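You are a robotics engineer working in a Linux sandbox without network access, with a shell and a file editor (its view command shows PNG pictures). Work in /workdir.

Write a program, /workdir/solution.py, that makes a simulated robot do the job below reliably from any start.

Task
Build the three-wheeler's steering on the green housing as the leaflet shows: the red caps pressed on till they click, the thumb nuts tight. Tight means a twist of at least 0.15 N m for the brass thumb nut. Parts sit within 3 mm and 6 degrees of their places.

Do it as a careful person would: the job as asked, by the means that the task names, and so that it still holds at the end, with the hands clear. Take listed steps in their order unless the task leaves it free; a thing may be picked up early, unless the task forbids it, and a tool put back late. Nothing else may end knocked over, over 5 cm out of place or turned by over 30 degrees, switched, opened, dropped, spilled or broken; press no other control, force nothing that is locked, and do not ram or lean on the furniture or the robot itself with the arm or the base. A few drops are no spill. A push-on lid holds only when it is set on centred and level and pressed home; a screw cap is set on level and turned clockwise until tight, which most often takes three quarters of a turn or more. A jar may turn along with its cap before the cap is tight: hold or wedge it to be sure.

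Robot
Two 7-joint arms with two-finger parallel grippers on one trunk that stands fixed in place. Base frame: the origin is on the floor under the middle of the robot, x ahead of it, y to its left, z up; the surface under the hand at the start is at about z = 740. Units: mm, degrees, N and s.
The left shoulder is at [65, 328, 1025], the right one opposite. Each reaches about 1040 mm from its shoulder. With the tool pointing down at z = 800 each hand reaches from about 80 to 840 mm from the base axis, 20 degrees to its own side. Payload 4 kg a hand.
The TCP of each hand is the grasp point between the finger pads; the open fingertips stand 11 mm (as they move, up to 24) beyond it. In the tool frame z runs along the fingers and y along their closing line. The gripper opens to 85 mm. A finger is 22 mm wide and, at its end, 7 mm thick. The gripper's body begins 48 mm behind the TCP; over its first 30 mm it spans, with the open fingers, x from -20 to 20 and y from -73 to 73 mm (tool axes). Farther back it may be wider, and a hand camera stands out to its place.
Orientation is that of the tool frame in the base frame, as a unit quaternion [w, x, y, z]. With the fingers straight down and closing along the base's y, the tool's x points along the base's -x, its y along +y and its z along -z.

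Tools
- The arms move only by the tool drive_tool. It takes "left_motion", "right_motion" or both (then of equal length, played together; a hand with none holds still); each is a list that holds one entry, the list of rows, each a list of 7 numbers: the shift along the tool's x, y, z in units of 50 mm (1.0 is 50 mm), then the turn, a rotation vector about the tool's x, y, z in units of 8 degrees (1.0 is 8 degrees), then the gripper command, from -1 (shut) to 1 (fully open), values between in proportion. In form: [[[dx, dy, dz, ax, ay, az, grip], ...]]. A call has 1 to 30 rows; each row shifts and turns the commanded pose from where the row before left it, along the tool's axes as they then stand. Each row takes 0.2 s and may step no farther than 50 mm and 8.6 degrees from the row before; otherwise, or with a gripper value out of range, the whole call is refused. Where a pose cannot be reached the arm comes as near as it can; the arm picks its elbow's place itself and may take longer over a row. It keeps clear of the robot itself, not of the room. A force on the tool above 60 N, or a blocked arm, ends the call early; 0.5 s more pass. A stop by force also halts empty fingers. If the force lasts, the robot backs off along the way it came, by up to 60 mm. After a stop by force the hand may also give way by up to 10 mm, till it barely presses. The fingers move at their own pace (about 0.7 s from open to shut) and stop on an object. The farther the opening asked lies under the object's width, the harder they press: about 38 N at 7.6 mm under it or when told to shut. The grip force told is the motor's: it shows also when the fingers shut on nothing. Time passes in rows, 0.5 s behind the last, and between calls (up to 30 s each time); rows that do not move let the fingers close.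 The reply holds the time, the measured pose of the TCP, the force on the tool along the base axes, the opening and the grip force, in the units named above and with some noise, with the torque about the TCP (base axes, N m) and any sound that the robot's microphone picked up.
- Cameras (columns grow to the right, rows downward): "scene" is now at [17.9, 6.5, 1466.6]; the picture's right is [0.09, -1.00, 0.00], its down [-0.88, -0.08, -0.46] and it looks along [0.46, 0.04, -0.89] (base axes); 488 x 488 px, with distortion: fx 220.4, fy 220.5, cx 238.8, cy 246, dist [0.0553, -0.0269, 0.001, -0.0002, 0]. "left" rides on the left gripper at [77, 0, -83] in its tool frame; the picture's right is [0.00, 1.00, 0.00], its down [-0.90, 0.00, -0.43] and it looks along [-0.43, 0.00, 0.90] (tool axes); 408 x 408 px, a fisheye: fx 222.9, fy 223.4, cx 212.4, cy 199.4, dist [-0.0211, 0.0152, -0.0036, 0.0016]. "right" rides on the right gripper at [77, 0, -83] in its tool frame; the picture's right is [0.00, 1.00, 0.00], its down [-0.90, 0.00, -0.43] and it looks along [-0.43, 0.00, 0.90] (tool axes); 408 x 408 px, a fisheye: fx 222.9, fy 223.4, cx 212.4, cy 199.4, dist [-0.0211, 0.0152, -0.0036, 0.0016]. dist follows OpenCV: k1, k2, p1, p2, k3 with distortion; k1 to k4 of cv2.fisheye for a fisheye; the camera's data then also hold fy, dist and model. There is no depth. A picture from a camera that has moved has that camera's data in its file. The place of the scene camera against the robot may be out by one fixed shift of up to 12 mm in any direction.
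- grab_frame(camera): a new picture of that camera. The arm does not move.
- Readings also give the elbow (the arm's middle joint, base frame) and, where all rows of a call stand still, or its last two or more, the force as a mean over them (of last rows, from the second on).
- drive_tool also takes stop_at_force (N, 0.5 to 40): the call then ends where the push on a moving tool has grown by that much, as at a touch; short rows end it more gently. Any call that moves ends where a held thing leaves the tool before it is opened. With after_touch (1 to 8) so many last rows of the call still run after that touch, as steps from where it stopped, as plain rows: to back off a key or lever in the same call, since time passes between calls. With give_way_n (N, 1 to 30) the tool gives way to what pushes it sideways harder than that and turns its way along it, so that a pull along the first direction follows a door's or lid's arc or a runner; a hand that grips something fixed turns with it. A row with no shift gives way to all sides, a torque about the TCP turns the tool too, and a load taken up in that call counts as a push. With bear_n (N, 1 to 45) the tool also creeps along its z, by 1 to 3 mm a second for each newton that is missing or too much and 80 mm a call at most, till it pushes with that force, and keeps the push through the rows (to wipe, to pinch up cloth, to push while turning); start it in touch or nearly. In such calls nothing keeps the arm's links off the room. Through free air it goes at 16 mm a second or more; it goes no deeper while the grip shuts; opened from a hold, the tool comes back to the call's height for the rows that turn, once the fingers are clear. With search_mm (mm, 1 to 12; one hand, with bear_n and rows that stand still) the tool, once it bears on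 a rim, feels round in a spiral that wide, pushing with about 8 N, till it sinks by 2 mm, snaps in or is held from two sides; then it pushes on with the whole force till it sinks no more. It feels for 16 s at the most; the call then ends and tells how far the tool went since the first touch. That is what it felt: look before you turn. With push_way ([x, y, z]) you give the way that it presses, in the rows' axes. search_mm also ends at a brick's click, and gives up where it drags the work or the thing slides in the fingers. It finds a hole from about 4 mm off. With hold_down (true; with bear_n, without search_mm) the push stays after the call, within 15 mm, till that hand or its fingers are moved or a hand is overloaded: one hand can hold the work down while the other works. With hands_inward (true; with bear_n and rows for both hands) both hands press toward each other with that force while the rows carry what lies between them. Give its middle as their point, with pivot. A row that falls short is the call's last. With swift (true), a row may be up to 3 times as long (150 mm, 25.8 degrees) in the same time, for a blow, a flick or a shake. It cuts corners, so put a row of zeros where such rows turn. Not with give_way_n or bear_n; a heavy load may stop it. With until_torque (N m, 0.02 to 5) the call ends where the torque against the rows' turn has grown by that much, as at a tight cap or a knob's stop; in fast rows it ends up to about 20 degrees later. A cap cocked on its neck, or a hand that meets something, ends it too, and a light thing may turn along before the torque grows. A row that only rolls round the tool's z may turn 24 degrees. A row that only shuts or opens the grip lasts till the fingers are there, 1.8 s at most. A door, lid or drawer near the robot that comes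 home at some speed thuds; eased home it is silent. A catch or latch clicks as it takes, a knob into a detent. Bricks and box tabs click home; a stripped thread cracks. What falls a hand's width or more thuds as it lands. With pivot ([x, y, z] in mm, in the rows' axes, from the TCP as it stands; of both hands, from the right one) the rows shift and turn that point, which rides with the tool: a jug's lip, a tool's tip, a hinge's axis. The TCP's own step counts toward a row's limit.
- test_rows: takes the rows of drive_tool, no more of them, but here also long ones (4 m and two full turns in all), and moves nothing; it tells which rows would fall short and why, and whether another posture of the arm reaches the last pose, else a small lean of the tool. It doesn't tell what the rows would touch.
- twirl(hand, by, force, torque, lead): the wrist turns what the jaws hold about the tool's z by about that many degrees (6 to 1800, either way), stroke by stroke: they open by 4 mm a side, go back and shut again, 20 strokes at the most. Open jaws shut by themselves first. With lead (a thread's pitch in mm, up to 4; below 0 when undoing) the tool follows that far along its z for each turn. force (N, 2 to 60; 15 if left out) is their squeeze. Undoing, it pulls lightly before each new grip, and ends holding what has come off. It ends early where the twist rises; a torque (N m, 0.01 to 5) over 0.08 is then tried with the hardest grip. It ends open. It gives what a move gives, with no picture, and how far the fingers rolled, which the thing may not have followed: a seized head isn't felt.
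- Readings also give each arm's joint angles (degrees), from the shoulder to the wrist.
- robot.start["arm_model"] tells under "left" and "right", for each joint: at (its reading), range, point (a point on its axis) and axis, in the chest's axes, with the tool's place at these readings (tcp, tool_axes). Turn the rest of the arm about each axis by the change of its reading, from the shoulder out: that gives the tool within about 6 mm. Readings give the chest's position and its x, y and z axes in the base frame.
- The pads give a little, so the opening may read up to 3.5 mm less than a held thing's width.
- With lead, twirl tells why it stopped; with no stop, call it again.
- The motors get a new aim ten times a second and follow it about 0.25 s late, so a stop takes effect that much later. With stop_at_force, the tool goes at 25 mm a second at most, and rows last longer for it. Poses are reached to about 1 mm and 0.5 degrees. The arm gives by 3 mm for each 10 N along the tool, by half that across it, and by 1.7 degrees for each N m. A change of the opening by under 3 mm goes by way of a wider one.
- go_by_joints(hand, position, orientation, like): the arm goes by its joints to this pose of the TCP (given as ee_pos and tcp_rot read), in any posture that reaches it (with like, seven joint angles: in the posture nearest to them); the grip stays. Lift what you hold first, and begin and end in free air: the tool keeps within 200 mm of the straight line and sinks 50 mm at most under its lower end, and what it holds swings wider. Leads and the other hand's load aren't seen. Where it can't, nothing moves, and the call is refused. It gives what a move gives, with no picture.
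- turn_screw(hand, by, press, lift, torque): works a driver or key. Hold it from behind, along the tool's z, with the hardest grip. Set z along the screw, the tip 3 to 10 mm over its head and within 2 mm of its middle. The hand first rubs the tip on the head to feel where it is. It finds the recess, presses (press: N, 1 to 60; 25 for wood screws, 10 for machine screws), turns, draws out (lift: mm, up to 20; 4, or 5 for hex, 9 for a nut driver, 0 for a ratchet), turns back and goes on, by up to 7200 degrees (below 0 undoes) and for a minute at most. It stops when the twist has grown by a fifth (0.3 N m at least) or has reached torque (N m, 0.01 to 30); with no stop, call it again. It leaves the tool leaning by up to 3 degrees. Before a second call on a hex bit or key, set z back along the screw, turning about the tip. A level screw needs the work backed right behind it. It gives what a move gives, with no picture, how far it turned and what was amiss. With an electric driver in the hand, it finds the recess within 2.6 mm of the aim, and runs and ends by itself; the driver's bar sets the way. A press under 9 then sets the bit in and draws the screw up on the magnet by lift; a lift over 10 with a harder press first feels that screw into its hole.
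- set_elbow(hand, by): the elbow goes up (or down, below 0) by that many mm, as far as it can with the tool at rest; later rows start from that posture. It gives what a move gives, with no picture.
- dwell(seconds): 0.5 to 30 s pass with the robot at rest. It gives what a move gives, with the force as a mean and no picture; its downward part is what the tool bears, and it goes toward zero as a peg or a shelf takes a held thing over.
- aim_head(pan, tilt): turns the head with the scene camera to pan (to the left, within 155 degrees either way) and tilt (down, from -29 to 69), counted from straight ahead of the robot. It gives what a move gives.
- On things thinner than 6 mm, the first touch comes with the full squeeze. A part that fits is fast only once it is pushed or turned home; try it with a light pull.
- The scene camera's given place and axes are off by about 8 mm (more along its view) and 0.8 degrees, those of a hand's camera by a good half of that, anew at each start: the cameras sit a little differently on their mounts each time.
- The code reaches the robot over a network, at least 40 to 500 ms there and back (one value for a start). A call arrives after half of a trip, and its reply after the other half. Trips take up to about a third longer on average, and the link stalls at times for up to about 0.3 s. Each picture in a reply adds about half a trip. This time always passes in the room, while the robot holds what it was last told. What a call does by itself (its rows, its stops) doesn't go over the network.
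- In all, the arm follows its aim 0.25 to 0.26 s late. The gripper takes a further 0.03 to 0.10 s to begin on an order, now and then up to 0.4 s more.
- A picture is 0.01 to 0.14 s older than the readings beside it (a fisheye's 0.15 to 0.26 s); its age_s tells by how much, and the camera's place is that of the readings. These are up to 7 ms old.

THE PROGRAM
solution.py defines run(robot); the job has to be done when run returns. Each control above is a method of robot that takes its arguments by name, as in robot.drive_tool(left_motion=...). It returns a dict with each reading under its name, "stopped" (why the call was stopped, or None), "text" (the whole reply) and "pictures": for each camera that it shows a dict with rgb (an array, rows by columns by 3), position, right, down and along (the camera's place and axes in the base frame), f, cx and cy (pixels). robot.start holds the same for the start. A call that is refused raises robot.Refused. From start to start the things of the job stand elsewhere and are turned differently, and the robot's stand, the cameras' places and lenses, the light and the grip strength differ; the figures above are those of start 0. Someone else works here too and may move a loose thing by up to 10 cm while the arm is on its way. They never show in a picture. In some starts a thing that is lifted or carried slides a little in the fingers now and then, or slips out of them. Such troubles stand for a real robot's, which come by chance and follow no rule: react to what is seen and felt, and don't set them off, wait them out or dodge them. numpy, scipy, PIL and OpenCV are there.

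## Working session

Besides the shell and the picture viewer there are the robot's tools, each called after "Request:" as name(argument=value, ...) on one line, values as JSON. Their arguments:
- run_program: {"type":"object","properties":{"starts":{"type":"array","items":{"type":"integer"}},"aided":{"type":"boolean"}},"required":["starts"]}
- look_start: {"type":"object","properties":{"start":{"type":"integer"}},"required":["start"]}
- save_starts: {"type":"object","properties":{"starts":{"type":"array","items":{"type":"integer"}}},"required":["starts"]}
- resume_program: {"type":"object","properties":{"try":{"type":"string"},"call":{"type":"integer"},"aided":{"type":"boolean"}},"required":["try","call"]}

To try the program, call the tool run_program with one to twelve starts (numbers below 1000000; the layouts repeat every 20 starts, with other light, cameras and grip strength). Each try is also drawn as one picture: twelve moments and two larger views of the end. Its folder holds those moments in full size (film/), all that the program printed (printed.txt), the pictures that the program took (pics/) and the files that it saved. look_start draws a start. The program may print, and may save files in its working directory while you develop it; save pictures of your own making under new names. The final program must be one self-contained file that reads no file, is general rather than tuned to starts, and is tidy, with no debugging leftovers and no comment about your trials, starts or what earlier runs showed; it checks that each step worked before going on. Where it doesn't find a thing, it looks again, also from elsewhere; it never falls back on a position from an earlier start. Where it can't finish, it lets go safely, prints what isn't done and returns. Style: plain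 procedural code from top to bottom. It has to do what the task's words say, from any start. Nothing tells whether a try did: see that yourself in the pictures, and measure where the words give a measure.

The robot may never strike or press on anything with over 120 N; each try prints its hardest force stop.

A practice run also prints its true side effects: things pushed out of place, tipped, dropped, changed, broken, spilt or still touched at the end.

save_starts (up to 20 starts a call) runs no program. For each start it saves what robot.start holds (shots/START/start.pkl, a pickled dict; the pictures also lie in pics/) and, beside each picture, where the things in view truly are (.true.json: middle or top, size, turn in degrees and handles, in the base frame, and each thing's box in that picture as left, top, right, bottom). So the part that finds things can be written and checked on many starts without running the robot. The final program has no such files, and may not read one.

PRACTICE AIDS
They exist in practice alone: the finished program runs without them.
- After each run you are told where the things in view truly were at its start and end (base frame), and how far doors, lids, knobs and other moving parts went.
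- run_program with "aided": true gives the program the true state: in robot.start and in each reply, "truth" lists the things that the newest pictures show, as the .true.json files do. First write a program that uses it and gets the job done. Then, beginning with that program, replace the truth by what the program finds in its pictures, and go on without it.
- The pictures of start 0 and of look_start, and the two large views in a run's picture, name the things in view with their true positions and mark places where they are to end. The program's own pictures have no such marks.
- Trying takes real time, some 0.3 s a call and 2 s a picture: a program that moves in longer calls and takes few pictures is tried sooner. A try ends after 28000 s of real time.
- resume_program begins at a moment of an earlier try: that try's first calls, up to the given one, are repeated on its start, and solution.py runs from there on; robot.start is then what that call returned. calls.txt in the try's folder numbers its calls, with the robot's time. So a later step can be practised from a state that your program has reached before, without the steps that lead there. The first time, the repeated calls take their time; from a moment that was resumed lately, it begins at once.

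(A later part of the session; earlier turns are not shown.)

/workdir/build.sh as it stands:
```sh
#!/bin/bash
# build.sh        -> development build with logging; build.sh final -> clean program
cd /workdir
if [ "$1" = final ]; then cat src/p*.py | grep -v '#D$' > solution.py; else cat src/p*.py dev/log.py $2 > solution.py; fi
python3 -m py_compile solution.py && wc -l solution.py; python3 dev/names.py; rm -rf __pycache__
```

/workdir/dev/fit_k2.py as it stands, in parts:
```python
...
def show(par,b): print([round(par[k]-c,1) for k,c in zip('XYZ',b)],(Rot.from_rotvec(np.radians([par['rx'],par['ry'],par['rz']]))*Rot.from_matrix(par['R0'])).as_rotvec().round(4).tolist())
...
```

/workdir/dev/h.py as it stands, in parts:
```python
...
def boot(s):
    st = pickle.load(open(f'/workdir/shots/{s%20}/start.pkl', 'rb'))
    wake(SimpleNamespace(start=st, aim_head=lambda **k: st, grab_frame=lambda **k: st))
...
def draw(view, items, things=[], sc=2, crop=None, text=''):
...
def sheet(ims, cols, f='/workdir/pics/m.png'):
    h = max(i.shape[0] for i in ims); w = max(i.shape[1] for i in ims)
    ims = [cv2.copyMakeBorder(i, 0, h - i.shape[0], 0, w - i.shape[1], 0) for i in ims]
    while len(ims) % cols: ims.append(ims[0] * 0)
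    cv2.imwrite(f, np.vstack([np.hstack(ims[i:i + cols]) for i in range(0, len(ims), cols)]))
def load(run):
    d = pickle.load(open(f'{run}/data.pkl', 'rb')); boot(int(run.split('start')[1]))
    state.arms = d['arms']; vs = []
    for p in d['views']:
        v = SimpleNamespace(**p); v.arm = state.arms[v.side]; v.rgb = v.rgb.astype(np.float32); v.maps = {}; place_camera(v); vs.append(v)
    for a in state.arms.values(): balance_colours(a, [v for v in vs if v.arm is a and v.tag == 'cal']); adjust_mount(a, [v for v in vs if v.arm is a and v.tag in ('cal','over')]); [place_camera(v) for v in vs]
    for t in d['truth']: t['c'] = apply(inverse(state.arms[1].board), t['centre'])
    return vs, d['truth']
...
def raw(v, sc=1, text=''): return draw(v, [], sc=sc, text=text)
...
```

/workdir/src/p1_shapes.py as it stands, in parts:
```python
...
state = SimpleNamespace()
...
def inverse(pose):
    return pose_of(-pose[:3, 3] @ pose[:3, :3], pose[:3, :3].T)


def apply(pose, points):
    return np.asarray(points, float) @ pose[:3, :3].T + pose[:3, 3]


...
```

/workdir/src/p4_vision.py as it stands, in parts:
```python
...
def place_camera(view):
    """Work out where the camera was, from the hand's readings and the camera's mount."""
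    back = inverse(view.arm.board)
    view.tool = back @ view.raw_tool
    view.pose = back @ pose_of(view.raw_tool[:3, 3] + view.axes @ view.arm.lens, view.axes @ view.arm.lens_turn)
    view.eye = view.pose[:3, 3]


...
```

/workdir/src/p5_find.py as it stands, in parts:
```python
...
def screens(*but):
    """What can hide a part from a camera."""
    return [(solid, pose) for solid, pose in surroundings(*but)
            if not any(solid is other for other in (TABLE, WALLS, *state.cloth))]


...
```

Request:
run_program(starts=[6,3,4,7], aided=true)

```text
start 6: the program crashed; ended at 0 s after 0 calls; force stops 0; side effects: none; picture: runs/012_start6/film.png
truly, at the start (base frame, mm): white nylon bush middle [516.0, 281.0, 762.0], turned -90.0 degrees; pink wheel knuckle middle [636.0, 421.0, 782.0], turned 18.0 degrees; yellow return block middle [676.0, 3.0, 760.0], turned 6.0 degrees; white nylon bush middle [516.0, -109.0, 762.0], turned -90.0 degrees; pink wheel knuckle middle [624.0, -179.0, 782.0], turned 81.0 degrees; yellow return block middle [678.0, 153.0, 760.0], turned -27.0 degrees; silver track rod middle [726.0, 191.0, 772.0], turned -90.0 degrees; blue clamp plate middle [726.0, -19.0, 766.0], turned -90.0 degrees; orange reflector middle [605.0, -23.0, 766.0], turned -138.0 degrees; red push-on cap middle [516.0, 341.0, 766.0], turned 90.0 degrees; brass thumb nut middle [516.0, 401.0, 766.0], turned 90.0 degrees; red push-on cap middle [516.0, -169.0, 766.0], turned 90.0 degrees; brass thumb nut middle [516.0, -229.0, 766.0], turned 90.0 degrees; green steering housing middle [587.0, 86.0, 811.0], turned -90.0 degrees; steering board middle [616.0, 86.0, 776.0], turned -90.0 degrees
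truly, at the end (base frame, mm): white nylon bush middle [516.0, 281.0, 762.0], turned -90.0 degrees; pink wheel knuckle middle [636.0, 421.0, 782.0], turned 18.0 degrees; yellow return block middle [676.0, 3.0, 760.0], turned 6.0 degrees; white nylon bush middle [516.0, -109.0, 762.0], turned -90.0 degrees; pink wheel knuckle middle [624.0, -179.0, 782.0], turned 81.0 degrees; yellow return block middle [678.0, 153.0, 760.0], turned -27.0 degrees; silver track rod middle [726.0, 191.0, 772.0], turned -90.0 degrees; blue clamp plate middle [726.0, -19.0, 766.0], turned -90.0 degrees; orange reflector middle [605.0, -23.0, 766.0], turned -138.0 degrees; red push-on cap middle [516.0, 341.0, 766.0], turned 90.0 degrees; brass thumb nut middle [516.0, 401.0, 766.0], turned 90.0 degrees; red push-on cap middle [516.0, -169.0, 766.0], turned 90.0 degrees; brass thumb nut middle [516.0, -229.0, 766.0], turned 90.0 degrees; green steering housing middle [587.0, 86.0, 811.0], turned -90.0 degrees; steering board middle [616.0, 86.0, 776.0], turned -90.0 degrees
Traceback (most recent call last):
  File "solution.py", line 1648, in run
    try: _run(Spy(robot))
         ~~~~^^^^^^^^^^^^
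  File "solution.py", line 1576, in run
    if take_stock():
       ~~~~~~~~~~^^
  File "solution.py", line 1553, in take_stock
    set_posture(arm, home_pose(arm))
                     ^^^^^^^^^
NameError: name 'home_pose' is not defined. Did you mean: 'tool_pose'?

start 3: the program crashed; ended at 0 s after 0 calls; force stops 0; side effects: none; picture: runs/012_start3/film.png
truly, at the start (base frame, mm): white nylon bush middle [516.0, 281.0, 762.0], turned -90.0 degrees; pink wheel knuckle middle [742.0, 431.0, 777.0], turned -180.0 degrees; yellow return block middle [672.0, 143.0, 760.0], turned 32.0 degrees; white nylon bush middle [516.0, -109.0, 762.0], turned -90.0 degrees; pink wheel knuckle middle [658.0, -205.0, 782.0], turned -63.0 degrees; yellow return block middle [658.0, 23.0, 760.0], turned -99.0 degrees; silver track rod middle [726.0, 191.0, 772.0], turned -90.0 degrees; blue clamp plate middle [726.0, -19.0, 766.0], turned -90.0 degrees; orange reflector middle [478.0, 110.0, 766.0], turned -92.0 degrees; red push-on cap middle [516.0, 341.0, 766.0], turned 90.0 degrees; brass thumb nut middle [516.0, 401.0, 766.0], turned 90.0 degrees; red push-on cap middle [516.0, -169.0, 766.0], turned 90.0 degrees; brass thumb nut middle [516.0, -229.0, 766.0], turned 90.0 degrees; green steering housing middle [588.0, 86.0, 811.0], turned -90.0 degrees; steering board middle [616.0, 86.0, 776.0], turned -90.0 degrees
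truly, at the end (base frame, mm): white nylon bush middle [516.0, 281.0, 762.0], turned -90.0 degrees; pink wheel knuckle middle [742.0, 431.0, 777.0], turned -180.0 degrees; yellow return block middle [672.0, 143.0, 760.0], turned 32.0 degrees; white nylon bush middle [516.0, -109.0, 762.0], turned -90.0 degrees; pink wheel knuckle middle [658.0, -205.0, 782.0], turned -63.0 degrees; yellow return block middle [658.0, 23.0, 760.0], turned -99.0 degrees; silver track rod middle [726.0, 191.0, 772.0], turned -90.0 degrees; blue clamp plate middle [726.0, -19.0, 766.0], turned -90.0 degrees; orange reflector middle [478.0, 110.0, 766.0], turned -92.0 degrees; red push-on cap middle [516.0, 341.0, 766.0], turned 90.0 degrees; brass thumb nut middle [516.0, 401.0, 766.0], turned 90.0 degrees; red push-on cap middle [516.0, -169.0, 766.0], turned 90.0 degrees; brass thumb nut middle [516.0, -229.0, 766.0], turned 90.0 degrees; green steering housing middle [588.0, 86.0, 811.0], turned -90.0 degrees; steering board middle [616.0, 86.0, 776.0], turned -90.0 degrees
Traceback (most recent call last):
  File "solution.py", line 1648, in run
    try: _run(Spy(robot))
         ~~~~^^^^^^^^^^^^
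  File "solution.py", line 1576, in run
    if take_stock():
       ~~~~~~~~~~^^
  File "solution.py", line 1553, in take_stock
    set_posture(arm, home_pose(arm))
                     ^^^^^^^^^
NameError: name 'home_pose' is not defined. Did you mean: 'tool_pose'?

start 4: the program crashed; ended at 0 s after 0 calls; force stops 0; side effects: none; picture: runs/012_start4/film.png
truly, at the start (base frame, mm): white nylon bush middle [516.0, 281.0, 762.0], turned -90.0 degrees; pink wheel knuckle middle [830.0, 401.0, 770.0], turned -12.0 degrees; yellow return block middle [558.0, 461.0, 760.0], turned 40.0 degrees; white nylon bush middle [516.0, -109.0, 762.0], turned -90.0 degrees; pink wheel knuckle middle [622.0, -276.0, 782.0], turned 131.0 degrees; yellow return block middle [468.0, -148.0, 760.0], turned -31.0 degrees; silver track rod middle [577.0, 264.0, 769.0], turned -106.0 degrees; blue clamp plate middle [726.0, -19.0, 766.0], turned -90.0 degrees; orange reflector middle [609.0, -71.0, 766.0], turned -171.0 degrees; red push-on cap middle [516.0, 341.0, 766.0], turned 90.0 degrees; brass thumb nut middle [516.0, 401.0, 766.0], turned 90.0 degrees; red push-on cap middle [516.0, -169.0, 766.0], turned 90.0 degrees; brass thumb nut middle [516.0, -229.0, 766.0], turned 90.0 degrees; green steering housing middle [588.0, 86.0, 811.0], turned -90.0 degrees; steering board middle [616.0, 86.0, 776.0], turned -90.0 degrees
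truly, at the end (base frame, mm): white nylon bush middle [516.0, 281.0, 762.0], turned -90.0 degrees; pink wheel knuckle middle [830.0, 401.0, 770.0], turned -12.0 degrees; yellow return block middle [558.0, 461.0, 760.0], turned 40.0 degrees; white nylon bush middle [516.0, -109.0, 762.0], turned -90.0 degrees; pink wheel knuckle middle [622.0, -276.0, 782.0], turned 131.0 degrees; yellow return block middle [468.0, -148.0, 760.0], turned -31.0 degrees; silver track rod middle [577.0, 264.0, 769.0], turned -106.0 degrees; blue clamp plate middle [726.0, -19.0, 766.0], turned -90.0 degrees; orange reflector middle [609.0, -71.0, 766.0], turned -171.0 degrees; red push-on cap middle [516.0, 341.0, 766.0], turned 90.0 degrees; brass thumb nut middle [516.0, 401.0, 766.0], turned 90.0 degrees; red push-on cap middle [516.0, -169.0, 766.0], turned 90.0 degrees; brass thumb nut middle [516.0, -229.0, 766.0], turned 90.0 degrees; green steering housing middle [588.0, 86.0, 811.0], turned -90.0 degrees; steering board middle [616.0, 86.0, 776.0], turned -90.0 degrees
Traceback (most recent call last):
  File "solution.py", line 1648, in run
    try: _run(Spy(robot))
         ~~~~^^^^^^^^^^^^
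  File "solution.py", line 1576, in run
    if take_stock():
       ~~~~~~~~~~^^
  File "solution.py", line 1553, in take_stock
    set_posture(arm, home_pose(arm))
                     ^^^^^^^^^
NameError: name 'home_pose' is not defined. Did you mean: 'tool_pose'?

start 7: the program crashed; ended at 0 s after 0 calls; force stops 0; side effects: none; picture: runs/012_start7/film.png
truly, at the start (base frame, mm): white nylon bush middle [516.0, 231.0, 762.0], turned -90.0 degrees; pink wheel knuckle middle [629.0, 496.0, 770.0], turned 145.0 degrees; yellow return block middle [707.0, 255.0, 760.0], turned 13.0 degrees; white nylon bush middle [516.0, -159.0, 762.0], turned -90.0 degrees; pink wheel knuckle middle [711.0, -316.0, 782.0], turned 73.0 degrees; yellow return block middle [637.0, -137.0, 760.0], turned -45.0 degrees; silver track rod middle [726.0, 141.0, 772.0], turned -90.0 degrees; blue clamp plate middle [726.0, -69.0, 766.0], turned -90.0 degrees; orange reflector middle [428.0, -280.0, 754.0], turned 7.0 degrees; red push-on cap middle [516.0, 291.0, 766.0], turned 90.0 degrees; brass thumb nut middle [516.0, 351.0, 766.0], turned 90.0 degrees; red push-on cap middle [516.0, -219.0, 766.0], turned 90.0 degrees; brass thumb nut middle [516.0, -279.0, 766.0], turned 90.0 degrees; green steering housing middle [587.0, 36.0, 811.0], turned -90.0 degrees; steering board middle [616.0, 36.0, 776.0], turned -90.0 degrees
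truly, at the end (base frame, mm): white nylon bush middle [516.0, 231.0, 762.0], turned -90.0 degrees; pink wheel knuckle middle [629.0, 496.0, 770.0], turned 145.0 degrees; yellow return block middle [707.0, 255.0, 760.0], turned 13.0 degrees; white nylon bush middle [516.0, -159.0, 762.0], turned -90.0 degrees; pink wheel knuckle middle [711.0, -316.0, 782.0], turned 73.0 degrees; yellow return block middle [637.0, -137.0, 760.0], turned -45.0 degrees; silver track rod middle [726.0, 141.0, 772.0], turned -90.0 degrees; blue clamp plate middle [726.0, -69.0, 766.0], turned -90.0 degrees; orange reflector middle [428.0, -280.0, 754.0], turned 7.0 degrees; red push-on cap middle [516.0, 291.0, 766.0], turned 90.0 degrees; brass thumb nut middle [516.0, 351.0, 766.0], turned 90.0 degrees; red push-on cap middle [516.0, -219.0, 766.0], turned 90.0 degrees; brass thumb nut middle [516.0, -279.0, 766.0], turned 90.0 degrees; green steering housing middle [587.0, 36.0, 811.0], turned -90.0 degrees; steering board middle [616.0, 36.0, 776.0], turned -90.0 degrees
Traceback (most recent call last):
  File "solution.py", line 1648, in run
    try: _run(Spy(robot))
         ~~~~^^^^^^^^^^^^
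  File "solution.py", line 1576, in run
    if take_stock():
       ~~~~~~~~~~^^
  File "solution.py", line 1553, in take_stock
    set_posture(arm, home_pose(arm))
                     ^^^^^^^^^
NameError: name 'home_pose' is not defined. Did you mean: 'tool_pose'?
```

```bash
cd /workdir && ls src runs | tr '\n' ' ' && sed -i 's/set_posture(arm, home_pose(arm))/set_posture(arm, arm.home)/' src/p8_job.py && cat > dev/names.py <<'EOF'
import dis, builtins, ast
src=open('/workdir/solution.py').read(); code=compile(src,'s','exec')
defined={i.argval for i in dis.get_instructions(code) if i.opname=='STORE_NAME'}; used=set()
def walk(c):
    for i in dis.get_instructions(c):
        if i.opname in('LOAD_GLOBAL','LOAD_NAME'):
            used.add(i.argval)
            if i.argval not in defined and not hasattr(builtins,i.argval): print('UNDEFINED',i.argval,'in',c.co_name)
    for k in c.co_consts:
        if hasattr(k,'co_code'): walk(k)
walk(code); print('unused:',defined-used-{'run','__doc__'})
EOF
sed -i 's/; rm -rf __pycache__/; python3 dev\/names.py; rm -rf __pycache__/' build.sh && ./build.sh
```

```text
runs: 002_start1 003_start0 004_start6 005_start6 006_start6 007_start6 008_start6 009_start6 010_start0 010_start2 011_start20 011_start22 011_start25 011_start29 011_start31 011_start32 011_start33 011_start34 011_start36 011_start39 012_start3 012_start4 012_start6 012_start7  src: p1_shapes.py p2_parts.py p3_motion.py p4_vision.py p5_find.py p6_plan.py p7_handle.py p8_job.py 1649 solution.py
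unused: {'os', 'copy', 'LEVEL'}
```

Request:
run_program(starts=[6], aided=true)

```text
start 6: the program ran to its end; ended at 1366 s after 675 calls; force stops 0; side effects: none; picture: runs/013_start6/film.png
truly, at the start (base frame, mm): white nylon bush middle [516.0, 281.0, 762.0], turned -90.0 degrees; pink wheel knuckle middle [636.0, 421.0, 782.0], turned 18.0 degrees; yellow return block middle [676.0, 3.0, 760.0], turned 6.0 degrees; white nylon bush middle [516.0, -109.0, 762.0], turned -90.0 degrees; pink wheel knuckle middle [624.0, -179.0, 782.0], turned 81.0 degrees; yellow return block middle [678.0, 153.0, 760.0], turned -27.0 degrees; silver track rod middle [726.0, 191.0, 772.0], turned -90.0 degrees; blue clamp plate middle [726.0, -19.0, 766.0], turned -90.0 degrees; orange reflector middle [605.0, -23.0, 766.0], turned -138.0 degrees; red push-on cap middle [516.0, 341.0, 766.0], turned 90.0 degrees; brass thumb nut middle [516.0, 401.0, 766.0], turned 90.0 degrees; red push-on cap middle [516.0, -169.0, 766.0], turned 90.0 degrees; brass thumb nut middle [516.0, -229.0, 766.0], turned 90.0 degrees; green steering housing middle [587.0, 86.0, 811.0], turned -90.0 degrees; steering board middle [616.0, 86.0, 776.0], turned -90.0 degrees
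truly, at the end (base frame, mm): white nylon bush middle [587.0, 153.0, 794.0], turned -90.0 degrees; pink wheel knuckle middle [583.0, 178.0, 807.0], turned -90.0 degrees; yellow return block middle [537.0, 67.0, 800.0], turned 90.0 degrees; white nylon bush middle [587.0, 18.0, 794.0], turned -70.0 degrees; pink wheel knuckle middle [583.0, -7.0, 807.0], turned -89.0 degrees; yellow return block middle [536.0, 103.0, 800.0], turned 90.0 degrees; silver track rod middle [536.0, 85.0, 813.0], turned -90.0 degrees; blue clamp plate middle [587.0, 85.0, 825.0], turned -90.0 degrees; orange reflector middle [509.0, 86.0, 806.0], turned -90.0 degrees; red push-on cap middle [536.0, 154.0, 821.0], turned 98.0 degrees; brass thumb nut middle [558.0, 128.0, 804.0], turned 91.0 degrees; red push-on cap middle [536.0, 16.0, 821.0], turned 151.0 degrees; brass thumb nut middle [516.0, -229.0, 766.0], turned 90.0 degrees; green steering housing middle [588.0, 86.0, 811.0], turned -90.0 degrees; red towel middle [425.0, -659.0, 759.0], its own corners [[329.0, -710.0, 758.0], [354.0, -578.0, 743.0], [364.0, -581.0, 758.0], [449.0, -730.0, 781.0]], 29% lying open; steering board middle [616.0, 86.0, 776.0], turned -90.0 degrees
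Not fitted: nut, nut
```

```bash
cd /workdir && grep -v 'checkpoint\|examined.*True' runs/013_start6/log.txt | sed 's/  */ /g' | cut -c1-200 | sed -n '1,2p;16,$p' | head -190
```

```text
 60.8 #25 board [586. 86.1 791.5] [ 0. 0. -0.] [ 2.5 -33.1 -110.2] [-0.3 -0.2 0.5] [0.9 0.9 0.9]
 94.6 #44 board [586.1 86.2 791.8] [ 0. 0. -0.] [ -1.3 -32.7 -106.7] [ 0.2 -0.2 -0.2] [1. 1. 1.]
 94.6 #44 ===== reflector 0.00
 111.6 #50 ? reflector [ 18.9 -109.4 -26. ] tilt 0 [-0. -0. 1.] truth [ 19. -109.2 -25.8] err [-0.1 -0.2 -0.2] tilt 0 yaw -138.00
 111.6 #50 MOVE left 40 cost 0.24 stand 0 tool [ 0. -0. -1.] rest None
 122.9 #53 recheck 0.95 43.78 [0.4 0.2 0. ]
 132.1 #61 gripped 40.20 40 [0.2 0.1 0.1]
 134.0 #63 hold 0.90 37.77 [-0.3 -0.1 -0.1 0.3 0.4 -0.7] slid 0.90 38.23 [-0. -0.1 -0.4 0.3 0.2 -0.8]
 138.2 #65 housing 0.86 162.14 [ 0.3 -0. 0. 0. 0. -0. ]
 138.2 #65 hold 0.53 10.35 [ 0.1 -0. 0. -0.2 -0.8 0.6] slid 0.52 10.26 [ 1.4 -0.2 -1.8 -0. -2.1 1. ]
 142.7 #67 lowered [ 0.6 0.3 0.3 -0.2 0.2 -0.1] [-0.6, 0.9, 0.7] True
 179.5 #81 housing 0.93 427.53 [-0.2 0.1 0. 0. 0. -0.1]
 179.5 #81 sits 0.95 84.59 [ 0.8 0.1 0.5 -0.2 -0.4 -0.2]
 179.5 #81 ? reflector [-77.1 0.3 14.5] tilt 0 [ 0. -0. 1.] truth [-77. -0.1 14.5] err [-0. 0.4 -0. ] tilt 0 yaw -90.00
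 179.5 #81 ===== block 18.00
 190.4 #87 ? block [ 91.8 67.1 -32. ] tilt 0 [-0. -0. 1.] truth [ 91.9 66.9 -31.5] err [-0.2 0.2 -0.5] tilt 0 yaw -27.00
 190.4 #87 MOVE left 26 cost 1.02 stand 0 tool [-0. -0. -1.] rest None
 195.0 #89 recheck 0.97 34.51 [ 0.1 -0.3 0. ]
 203.4 #96 gripped 25.80 26 [-1. 0.1 0.2]
 205.3 #98 hold 0.95 24.54 [ 0.1 0.2 0.1 0. -2.4 -0.2] slid 0.95 24.32 [-0.7 0.1 1.2 0. -0.6 -0.7]
 211.5 #100 housing 0.89 188.89 [ 0.2 -0. 0. 0. 0. 0.1]
 211.5 #100 hold 0.91 21.72 [-0.1 -0.1 -0.2 -0.1 4.2 0.3] slid 0.88 26.76 [ 1.7 0.2 -2.6 -0.1 -1.4 0.8]
 219.3 #106 lowered [-1. -0.4 0.3 -0.2 0.1 -0.1] [-0.7, -0.4, 0.4] True
 256.4 #120 housing 0.91 415.19 [-0.4 0.3 0. 0. 0. 0.2]
 256.4 #120 sits 0.94 74.19 [-0.7 -0.4 -0.2 0. 1.5 0.5]
 256.4 #120 ? block [-51.1 17.7 7.8] tilt 1 [-0. 0. 1.] truth [-51. 17.9 8.5] err [-0.1 -0.2 -0.7] tilt 0 yaw 90.00
 256.4 #120 ===== block -18.00
 269.3 #126 ? block [ 89.6 -82.7 -32. ] tilt 0 [0. 0. 1.] truth [ 90. -83.1 -31.5] err [-0.3 0.4 -0.5] tilt 0 yaw 6.00
 269.3 #126 MOVE left 16 cost 2.51 stand 0 tool [-0. 0. -1.] rest None
 274.4 #128 recheck 0.93 32.22 [ 0.3 -0.1 0. ]
 283.7 #136 gripped 16.10 16 [ 0. -0.5 0.3]
 285.6 #138 hold 0.95 30.95 [-0. 0. -0.2 0.2 -0.1 -0.1] slid 0.97 33.05 [ 0.5 0. -1.3 0.3 4.4 -0.2]
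 290.9 #140 housing 0.91 168.34 [-0.3 0.1 0. 0. 0. 0.1]
 290.9 #140 hold 0.91 28.71 [ 0.3 0. -0.3 0. -0. 0.1] slid 0.94 31.84 [ 1. 0.1 -1.6 -0. 4. 0.4]
 298.6 #146 lowered [ 0.1 -0.2 -0. -0.1 -0.2 0.1] [-0.8, 0.9, 3.9] False
 312.8 #154 housing 0.92 483.81 [-0.3 -0.1 0. 0. 0. 0.1]
 312.8 #154 sits 0.93 63.08 [-0.1 -0.6 0. -1.8 1. 0.7]
 312.8 #154 ? block [-50.4 -18.8 8. ] tilt 2 [-0. -0. 1.] truth [-50. -18.1 8.5] err [-0.4 -0.7 -0.5] tilt 0 yaw 90.00
 312.8 #154 ===== bush 68.00
 326.7 #160 ? bush [-70.2 195.1 -30. ] tilt 0 [0. 0. 1.] truth [-70.1 194.9 -29.5] err [-0.1 0.2 -0.5] tilt 0 yaw -90.00
 326.7 #160 MOVE left 20.50 cost 0.39 stand 0 tool [ 0. 0. -1.] rest None
 331.0 #162 recheck 0.95 24.00 [ 0.1 -0.2 0. ]
 340.4 #170 gripped 20.30 20.50 [0.5 0.3 0.2]
 342.3 #172 hold 0.82 15.70 [ 0. -0.2 -0. -0. -1.4 0. ] slid 0.84 16.38 [ 0.1 -0.2 -0.1 -0. -1.8 0. ]
 345.7 #174 housing 0.91 170.69 [-0.3 0.6 0. 0. 0. 0. ]
 345.7 #174 hold 0.75 12.77 [ 0.1 0.3 0. -0. 0.1 -0. ] slid 0.74 12.60 [-0.3 0.3 0.5 -0.1 -0.1 -0.1]
 356.2 #178 lowered [-0.7 -1.3 0.2 -0. 0.3 -0.3] [0.3, 1.0, 0.6] True
 379.1 #187 housing 0.88 396.08 [-0.2 -0.1 0. 0. 0. 0.2]
 379.1 #187 sits 0.91 51.45 [-0.5 -0.6 1.5 1.5 0.2 0.4]
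 379.1 #187 ? bush [-0.9 67.3 3.5] tilt 2 [-0. 0. 1.] truth [-1.1 66.9 2.5] err [0.2 0.3 1. ] tilt 0 yaw -88.00
 379.1 #187 ===== bush -68.00
 393.0 #194 ? bush [ -70. -195.5 -30. ] tilt 0 [ 0. -0. 1.] truth [ -70. -195.3 -29.8] err [-0. -0.2 -0.2] tilt 0 yaw -90.00
 393.0 #194 MOVE left 20.50 cost 0.39 stand 0 tool [ 0. 0. -1.] rest None
 408.7 #198 recheck 0.91 22.53 [0.2 0.8 0. ]
 418.1 #206 gripped 20.90 20.50 [0.5 0. 0.4]
 420.0 #208 hold 0.68 11.56 [-0.1 -0.1 -0. 0. -1.6 0. ] slid 0.68 11.62 [-0.2 -0.1 0. 0. -2.1 0. ]
 423.0 #210 housing 0.93 78.90 [-0.1 -0.4 0. 0. 0. 0. ]
 423.0 #210 hold 0.74 13.98 [ 0. 0. -0. 0. -1. 0.] slid 0.76 14.76 [ 0.4 0. -0.5 0.1 -0.4 -0.1]
 433.6 #214 lowered [ 0.8 0.2 0.6 0. -0.1 -0. ] [0.4, 0.2, 1.8] True
 455.8 #223 housing 0.87 405.82 [ 0.5 -0.3 0. 0. 0. 0.4]
 455.8 #223 sits 0.91 50.92 [-0.2 0. 0.8 2.2 0.9 0.2]
 455.8 #223 ? bush [ 0.8 -68.2 2.8] tilt 2 [-0. 0. 1.] truth [ 1. -68.1 2.5] err [-0.2 -0.2 0.3] tilt 0 yaw -72.00
 455.8 #223 ===== knuckle 68.00
 477.6 #233 ? knuckle [ 49.8 335. -10.2] tilt 34 [0. 0.6 0.8] truth [ 49.9 334.9 -9.5] err [-0. 0.1 -0.7] tilt 35 yaw 18.00
 477.6 #233 MOVE left 24 cost 1.39 stand 24 tool [-0.2 -0. -1. ] rest None
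 483.9 #235 recheck 0.81 81.70 [-0.1 -0.3 0. ]
 496.1 #244 gripped 24.20 24 [-0.4 -0. -0.9]
 498.0 #246 hold 0.88 102.74 [-0.5 0. 0.5 -0.1 0.4 0. ] slid 0.88 103.46 [-0.5 0.1 0.6 -0.2 0.4 -0. ]
 505.3 #248 housing 0.80 86.59 [-0.1 -0. 0. 0. 0. 0.7]
 505.3 #248 hold 0.78 84.95 [ 0.4 0.1 -0.5 0.1 1.4 -0. ] slid 0.78 84.78 [ 0.4 0.1 -0.5 0.1 1.4 -0. ]
 513.0 #254 lowered [ 1.7 -0.4 36.2 -0.2 -0.1 0.1] [-0.3, 0.2, -0.8] True
 513.0 #255 ! drive_tool [] stopped in row 3 (left hand): it sank and bears again, or is held from two sides; the commanded pose is now the measured one
 518.2 #255 searched [ 0.7 -0.6 -1.2 -2.6 -1.8 -2. ] stopped in row 3 (left hand): it sank and bears again, or is held from two sides; the commanded pose is now the measured one
 536.5 #263 housing 0.87 321.99 [ 0.5 -0.2 0. 0. 0. 0.1]
 536.5 #263 sits 0.69 230.32 [-0.1 -0.5 -0.9 -1.6 0.5 -1. ]
 536.5 #263 ? knuckle [-2.8 92.3 14.5] tilt 2 [-0. -0. 1.] truth [-3.1 91.9 15.5] err [ 0.3 0.4 -1.1] tilt 2 yaw -91.00
 536.5 #263 ===== knuckle -68.00
 605.5 #284 ? knuckle [ 37.1 -264.9 -10.6] tilt 35 [ 0. -0.6 0.8] truth [ 38.1 -265.2 -9.8] err [-1. 0.3 -0.8] tilt 35 yaw 81.00
 605.5 #284 MOVE right 24 cost 1.18 stand 0 tool [ 0.3 0.5 -0.8] rest None
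 616.4 #287 recheck 0.87 102.89 [1.4 0.7 0. ]
 626.4 #296 gripped 23.80 24 [-0.7 0.7 0.3]
 628.3 #298 hold 0.80 98.42 [-0.1 -0. -0.3 1.3 0.5 -0. ] slid 0.81 101.40 [ 0. -0.1 -0.2 1.3 1.1 0.1]
 639.5 #301 housing 0.88 88.50 [ 0.6 -1.1 0. 0. 0. -0.1]
 639.5 #301 hold 0.82 95.35 [-0.2 0.3 -0.1 -0.6 -0.2 0.2] slid 0.82 96.45 [ 0.2 0.1 -0.4 -0.4 1.6 0.3]
 651.8 #307 lowered [-0.1 -0. -0.3 0.2 0.1 0.3] [0.0, 0.0, -1.7] True
 668.5 #315 housing 0.89 308.58 [ 0.5 -0.9 0. 0. 0. 0.1]
 668.5 #315 sits 0.64 212.23 [-0.5 0.8 -0.6 1.9 -0.1 0.7]
 668.5 #315 ? knuckle [ -3. -93.2 14.6] tilt 2 [0. 0. 1.] truth [ -3. -93.2 15.2] err [ 0. 0. -0.6] tilt 2 yaw -89.00
 668.5 #315 ===== rod 0.00
 685.1 #322 ? rod [139.8 105.2 -19.6] tilt 0 [-0. 0. 1.] truth [139.9 105. -19.5] err [-0.1 0.3 -0.1] tilt 0 yaw -90.00
 685.1 #322 MOVE left 10 cost 0.27 stand 0 tool [-0. 0. -1.] rest None
 691.7 #324 recheck 0.90 101.95 [-0.1 0.1 0. ]
 699.4 #330 gripped 10.00 10 [-0.1 -0.3 0.6]
 701.2 #332 hold 0.81 59.51 [-0.3 0.1 -0.2 0. -0.1 -0.2] slid 0.83 62.25 [-0.3 0.1 -0.6 0. 0.2 -0.2]
 706.4 #334 housing 0.87 115.61 [ 0.3 -0.8 0. 0. 0. 0.2]
 706.4 #334 hold 0.79 54.31 [ 0.2 -0.4 -0.1 -0. 0.1 0.2] slid 0.80 54.58 [ 0.3 -0.4 -0.4 -0. 0.3 0.2]
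 706.4 #334 pin 0.64 [-49.8 69.2 33.3] 0.85 54.14 [-49.8 69. 33.3]
 706.4 #334 pin 0.61 [-51.9 -71.3 32.4] 0.00 0.00 [-51.9 -71.3 32.4]
 713.4 #340 lowered [ 0.4 1.1 -2.1 0.1 0. 0.4] [1.0, 0.0, 2.5] False
 717.2 #343 levelled [-1.3 0.8 12.7 -0.1 0.2 -1. ] [0.5, 0.4, -0.4] [0.02, 0.02, 0.01] False
 720.7 #346 lowered [-1.1 -0.5 9.8 -0.6 0.3 -0. ] [-0.2, 0.0, -0.4] True
 722.4 #348 housing 0.86 113.93 [-0.3 -0.5 0. 0. 0. -0.1]
 722.4 #348 hold 0.80 55.21 [ 0. -0.2 -0.2 -0. 0.2 0.3] slid 0.80 54.69 [ 0.1 -0.2 -0.5 -0.1 0.4 0.3]
 722.4 #348 pin 0.66 [-49.8 67.1 33.1] 0.82 50.34 [-49.8 66.9 33.1]
 722.4 #348 pin 0.63 [-53. -73.6 32.4] 0.00 0.00 [-53. -73.6 32.4]
 729.3 #354 lowered [-0.2 -1.6 -0.5 -0.4 -0.3 0.1] [-0.1, 0.0, 0.0] False
 735.7 #360 levelled [-1.9 -2.7 12.1 1.8 -0. -1. ] [0.2, 0.7, 1.9] [-0.11, -0.01, -0.02] True
 742.9 #366 lowered [-0.1 0.5 1.7 0.4 -0.2 -0.4] [0.1, 0.0, 0.1] True
 758.1 #374 housing 0.89 322.39 [-0.1 -0.1 0. 0. 0. -0.2]
 758.1 #374 sits 0.76 200.47 [ 0.4 0.3 0. -0.2 -3.3 -0. ]
 758.1 #374 ? rod [-49.8 0.4 20.7] tilt 3 [ 0.1 -0. 1. ] truth [-50. -0.1 21.5] err [ 0.2 0.5 -0.9] tilt 1 yaw -90.00
 758.1 #374 ===== cap 68.00
 773.5 #381 ? cap [-70.2 255.1 -26. ] tilt 0 [0. 0. 1.] truth [-70.1 254.9 -25.5] err [-0. 0.2 -0.5] tilt 0 yaw 90.00
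 773.5 #381 MOVE left 15 cost 0.00 stand 0 tool [ 0. 0. -1.] rest None
 791.5 #387 recheck 0.96 20.56 [-0.1 -0.5 0. ]
 800.9 #395 gripped 14.70 15 [-0.2 0.8 -0.1]
 802.8 #397 hold 0.93 14.75 [ 0.4 -0.1 0.1 0. -1.9 0. ] slid 0.97 15.35 [-0.7 -0.1 1.7 0.1 -3. 0.1]
 807.1 #399 housing 0.86 132.22 [-0.3 0. 0. 0. 0. -0.2]
 807.1 #399 hold 0.94 14.59 [ 0. -0.1 0.1 0. -1.3 0. ] slid 0.95 14.88 [-0.5 -0.1 0.8 0.1 -0.8 0. ]
 807.1 #399 pin 0.80 [-49. 67.9 32. ] 0.81 30.04 [-49.1 67.9 32. ]
 807.1 #399 pin 0.44 [-53. -73.6 32.4] 0.41 0.40 [-52.3 -73. 32.4]
 813.6 #404 lowered [-0.2 -0.1 5.7 0.1 -0.1 0.1] [-1.2, 0.0, 1.0] True
 813.6 #405 ! drive_tool ['heard: snap'] 
 814.9 #405 sounds ['heard: snap']
 855.6 #420 housing 0.89 313.51 [-0.1 -0.1 0. 0. 0. -0.4]
 855.6 #420 sits 0.90 47.49 [-0.2 0.2 -0.1 -0.7 -0. 0.2]
 855.6 #420 ? cap [-49.9 68.4 28.9] tilt 1 [ 0. -0. 1.] truth [-50.1 68.9 29.5] err [ 0.2 -0.5 -0.7] tilt 2 yaw 97.00
 855.6 #420 ===== cap -68.00
 869.2 #427 ? cap [ -70. -255.6 -26. ] tilt 0 [0. 0. 1.] truth [ -69.9 -255.3 -25.8] err [-0.1 -0.3 -0.2] tilt 0 yaw 90.00
 869.2 #427 MOVE left 15 cost 0.00 stand 0 tool [ 0. 0. -1.] rest None
 887.3 #431 recheck 0.95 19.74 [-0.3 0.1 0. ]
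 897.4 #440 gripped 14.80 15 [-0.7 -0.1 -0.4]
 899.3 #442 hold 0.95 14.75 [-0.3 0.1 0.1 0. -1.7 -0. ] slid 0.97 15.97 [-1. 0.1 1.1 0.1 -3.3 -0. ]
 904.8 #444 housing 0.91 70.40 [-0.1 -0.2 0. 0. 0. -0.5]
 904.8 #444 hold 0.92 14.50 [ 0. 0.1 0.1 0. -1.8 0. ] slid 0.94 15.14 [-0.6 -0. 1. 0. -2.9 -0.1]
 904.8 #444 pin 0.96 [-48.3 68. 32.3] 0.96 10.68 [-48.3 68. 32.3]
 904.8 #444 pin 0.82 [-50. -68.2 32.1] 0.63 25.23 [-49.9 -68.3 32.1]
 912.9 #450 lowered [ 0.5 -1. -0.8 -0.3 -0. 0. ] [-1.2, 0.1, 2.4] False
 912.9 #451 ! drive_tool ['heard: snap'] 
 914.2 #451 sounds ['heard: snap']
 952.1 #466 housing 0.85 319.38 [ 0.1 -0.2 0. 0. 0. -0.3]
 952.1 #466 sits 0.86 44.30 [-0.2 -1.4 -0.2 2.5 -0.6 0.5]
 952.1 #466 ? cap [-50.5 -69.4 28.8] tilt 3 [0. 0. 1.] truth [-50. -69.1 29.5] err [-0.4 -0.3 -0.7] tilt 2 yaw 151.00
 952.1 #466 ===== plate 0.00
 971.2 #473 ? plate [ 140. -105.1 -26. ] tilt 0 [-0. -0. 1.] truth [ 140. -105.1 -25.8] err [ 0. 0. -0.1] tilt 0 yaw -90.00
 971.2 #473 MOVE right 32 cost 0.72 stand 0 tool [ 0. 0.3 -1. ] rest None
 976.9 #475 recheck 0.96 136.50 [-0.1 0.2 0. ]
 986.1 #483 gripped 31.80 32 [-0.5 0.1 -0.5]
 988.0 #485 hold 0.92 149.61 [-1.5 0.6 0.6 -0.3 0.5 0.1] slid 0.93 152.31 [-1.6 0.6 0.7 -0.7 0.5 0.2]
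 992.1 #487 housing 0.87 117.28 [ 0.1 0.2 0. 0. 0. -0.4]
 992.1 #487 hold 0.94 152.65 [-0.2 0. 0.2 -0.1 0.1 0.1] slid 0.94 152.51 [-0.2 0. 0.3 -0.1 0.1 0.1]
 999.4 #493 lowered [ 0.4 0.5 13.1 -0.2 -0.1 0.1] [-0.1, -0.3, 1.0] True
 1000.7 #495 ! drive_tool [] stopped in row 3 (right hand): it sank and bears again, or is held from two sides; the commanded pose is now the measured one
 1003.2 #495 searched [ 0.1 0.6 -0. 1.8 -1. 0.5] stopped in row 3 (right hand): it sank and bears again, or is held from two sides; the commanded pose is now the measured one
 1017.5 #503 housing 0.89 349.14 [ 0.4 -0.4 0. 0. 0. -0.1]
 1017.5 #503 sits 0.88 354.71 [ 0.2 -0.7 -0. -0. 0.2 -0. ]
 1017.5 #503 ? plate [ 0.6 -1.1 32.7] tilt 0 [-0. -0. 1.] truth [ 1. -1.1 33.5] err [-0.4 0. -0.8] tilt 0 yaw -90.00
 1017.5 #503 ===== nut 32.00
 1033.0 #510 ? nut [-70.2 315. -25.7] tilt 0 [-0. -0. 1.] truth [-70.1 314.9 -25.5] err [-0. 0.1 -0.2] tilt 0 yaw 90.00
 1033.0 #510 MOVE left 24 cost 0.00 stand 0 tool [-0. -0. -1.] rest None
 1036.6 #512 recheck 0.91 27.90 [-0.1 -0.2 0. ]
 1045.8 #520 gripped 24.90 24 [-0.7 -0.5 0.3]
 1047.7 #522 hold 0.94 27.31 [-0. -0.2 -0.1 -0. -1.3 -0. ] slid 0.87 27.97 [ 0.5 -0.1 -0.8 0.1 0.1 0.1]
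 1053.6 #524 housing 0.82 78.84 [ 0.3 0. 0. 0. 0. -0.1]
 1053.6 #524 hold 0.54 7.23 [-0.1 0. 0. -0.1 -0.3 -0. ] slid 0.95 25.99 [-7.3 -0. 6.6 0.1 14.8 -0.1]
 1058.9 #527 lowered [-0.5 0.4 4.1 -0.1 0.2 0.1] [0.0, 0.1, 1.2] True
 1065.6 #534 ! twirl [] the grip shut on nothing
 1084.4 #534 twirled 0.35 [-2.6 0.4] ['fingers rolled: 60.0', 'strokes: 1', 'stopped: the grip shut on nothing']
 1094.8 #543 ===== nut 32.00
 1115.7 #553 examined nut [ 0.3 32. 44.7] False
 1160.9 #576 ? nut [-27.9 41.5 11.9] tilt 90 [ 1. 0. -0.] truth [-28.1 41.9 12.5] err [ 0.1 -0.4 -0.6] tilt 90 yaw 91.00
 1160.9 #576 NO PLAN
 1160.9 #576 ===== nut 32.00
 1172.1 #582 ? nut [-28.1 41.6 11.9] tilt 90 [1. 0. 0.] truth [-28.1 41.9 12.5] err [-0.1 -0.3 -0.6] tilt 90 yaw 91.00
 1172.1 #582 NO PLAN
 1172.1 #582 ===== nut 32.00
 1200.4 #593 ? nut [-28.1 41.6 11.9] tilt 90 [1. 0. 0.] truth [-28.1 41.9 12.5] err [-0.1 -0.3 -0.6] tilt 90 yaw 91.00
 1200.4 #593 NO PLAN
 1200.4 #593 ===== nut 32.00
 1211.5 #599 ? nut [-27.7 41.7 11.9] tilt 90 [ 1. 0. -0.] truth [-28.1 41.9 12.5] err [ 0.3 -0.2 -0.6] tilt 90 yaw 91.00
 1211.5 #599 NO PLAN
 1211.5 #599 ===== nut 32.00
 1236.1 #609 examined nut [-29.8 41.7 11.9] False
 1299.8 #645 ? nut [-28.4 41.4 11.9] tilt 90 [1. 0. 0.] truth [-28.1 41.9 12.5] err [-0.3 -0.5 -0.6] tilt 90 yaw 91.00
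 1299.8 #645 NO PLAN
 1299.8 #645 ===== nut 32.00
 1311.0 #651 ? nut [-28. 41.6 11.9] tilt 90 [1. 0. 0.] truth [-28.1 41.9 12.5] err [ 0.1 -0.3 -0.6] tilt 90 yaw 91.00
 1311.0 #651 NO PLAN
 1311.0 #651 ===== nut 32.00
 1323.6 #657 ? nut [-27.9 41.7 11.9] tilt 90 [ 1. 0. -0.] truth [-28.1 41.9 12.5] err [ 0.2 -0.2 -0.6] tilt 90 yaw 91.00
```

```bash
cd /workdir && export OMP_NUM_THREADS=1 OPENBLAS_NUM_THREADS=1 && ls runs/013_start6/pics | grep png | sed -n '1,8p;$p' | tr '\n' ' '; ls runs/013_start6/pics | grep -c png; cat >> dev/h.py <<'EOF'
def load2(run):
    """views of a logged run, pictures loaded lazily by view(n)"""
    global D, RUN
    RUN = glob.glob(f'/workdir/runs/{run}')[-1]
    D = pickle.load(open(f'{RUN}/data.pkl', 'rb')); boot(int(RUN.split('start')[1]))
    state.arms, state.cloth, state.housing = D['arms'], D['cloth'], D['housing']
    for p, (pose, fitted) in zip(state.parts, D['parts']): p.pose, p.fitted = pose, fitted
    D['files'] = sorted([f for f in glob.glob(f'{RUN}/pics/*.png') if not os.path.basename(f).startswith('000_')], key=lambda f: int(os.path.basename(f).split('_')[0]))
    return D
def view_at(call, restore=True):
    p = min(D['views'], key=lambda v: abs(v['call'] - call))
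    v = SimpleNamespace(**p); v.arm = state.arms[v.side]; v.maps = {}; v.n = [q is p for q in D['views']].index(True)
    v.rgb = cv2.imread(D['files'][v.pic - 1])[..., ::-1].astype(np.float32); place_camera(v)
    if restore:
        state.housing = v.housing
        for part, pose in zip(state.parts, v.poses): part.pose = pose
    for t in v.truth: t['c'] = apply(inverse(v.arm.board), t['centre'])
    return v
def marked(call, sc=3, crop=130):
    v = view_at(call); ms = [m for m in D['marks'] if m['n'] == v.n]
    if not ms: return raw(v, text=str(v.call))
    m = ms[-1]; state.housing = m['housing']
    for part, pose in zip(state.parts, m['poses']): part.pose = pose
    p = state.parts[m['part']]
    return draw(v, [(p.looks, p.pose)], screens(p), sc=sc, crop=crop, text=str(v.call))
EOF
cat > dev/show.py <<'EOF'
exec(open('/workdir/dev/h.py').read())
# show.py RUN name scale crop call call ...
load2(sys.argv[1]); name=sys.argv[2]; ims=[]
for c in sys.argv[5:]:
    v=view_at(int(c))
    for t in v.truth:
        if name in t['name']: print(v.call,'board',t['c'],'tool',apply(inverse(v.tool),t['c']),t['tilt'],t['yaw'],'opening',v.opening)
    ims.append(marked(int(c),float(sys.argv[3]),int(sys.argv[4])) if int(sys.argv[4]) else raw(v,float(sys.argv[3]),str(v.call)))
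sheet(ims,min(len(ims),4))
EOF
python3 dev/show.py 013_start6 nut 3 136 512 522 524; sed -n '520,535p' runs/013_start6/calls.txt
```

```text
000_left.png 000_right.png 000_scene.png 006_scene.png 008_left.png 011_left.png 013_left.png 016_left.png 732_left.png 195
512 board [-70.14 314.89 -25.49] tool [-1.3   0.59 57.2 ] 0 90.0 opening 40.8
512 board [ -69.94 -315.11  -25.49] tool [ 585.47 -228.76   59.66] 0 90.0 opening 40.8
522 board [-70.14 314.89   0.51] tool [ 0.25  0.41 20.8 ] 0 91.0 opening 24.9
522 board [ -69.94 -315.11  -25.49] tool [ 586.87 -228.9    50.3 ] 0 90.0 opening 24.9
524 board [ 2.95 30.91 69.51] tool [-0.21 -0.42 20.9 ] 1 67.0 opening 24.9
524 board [ -69.94 -315.11  -25.49] tool [ 293.99 -191.96  124.97] 0 90.0 opening 24.9
520 1045.8 s drive_tool
521 1047.7 s drive_tool
522 1047.8 s grab_frame
523 1053.6 s drive_tool
524 1053.8 s grab_frame
525 1055.4 s drive_tool
526 1056.3 s drive_tool
527 1058.9 s drive_tool
528 1060.0 s drive_tool
529 1061.5 s drive_tool
530 1062.3 s drive_tool
531 1063.2 s drive_tool
532 1064.3 s drive_tool
533 1065.6 s drive_tool
534 1084.4 s twirl
535 1085.7 s drive_tool
```

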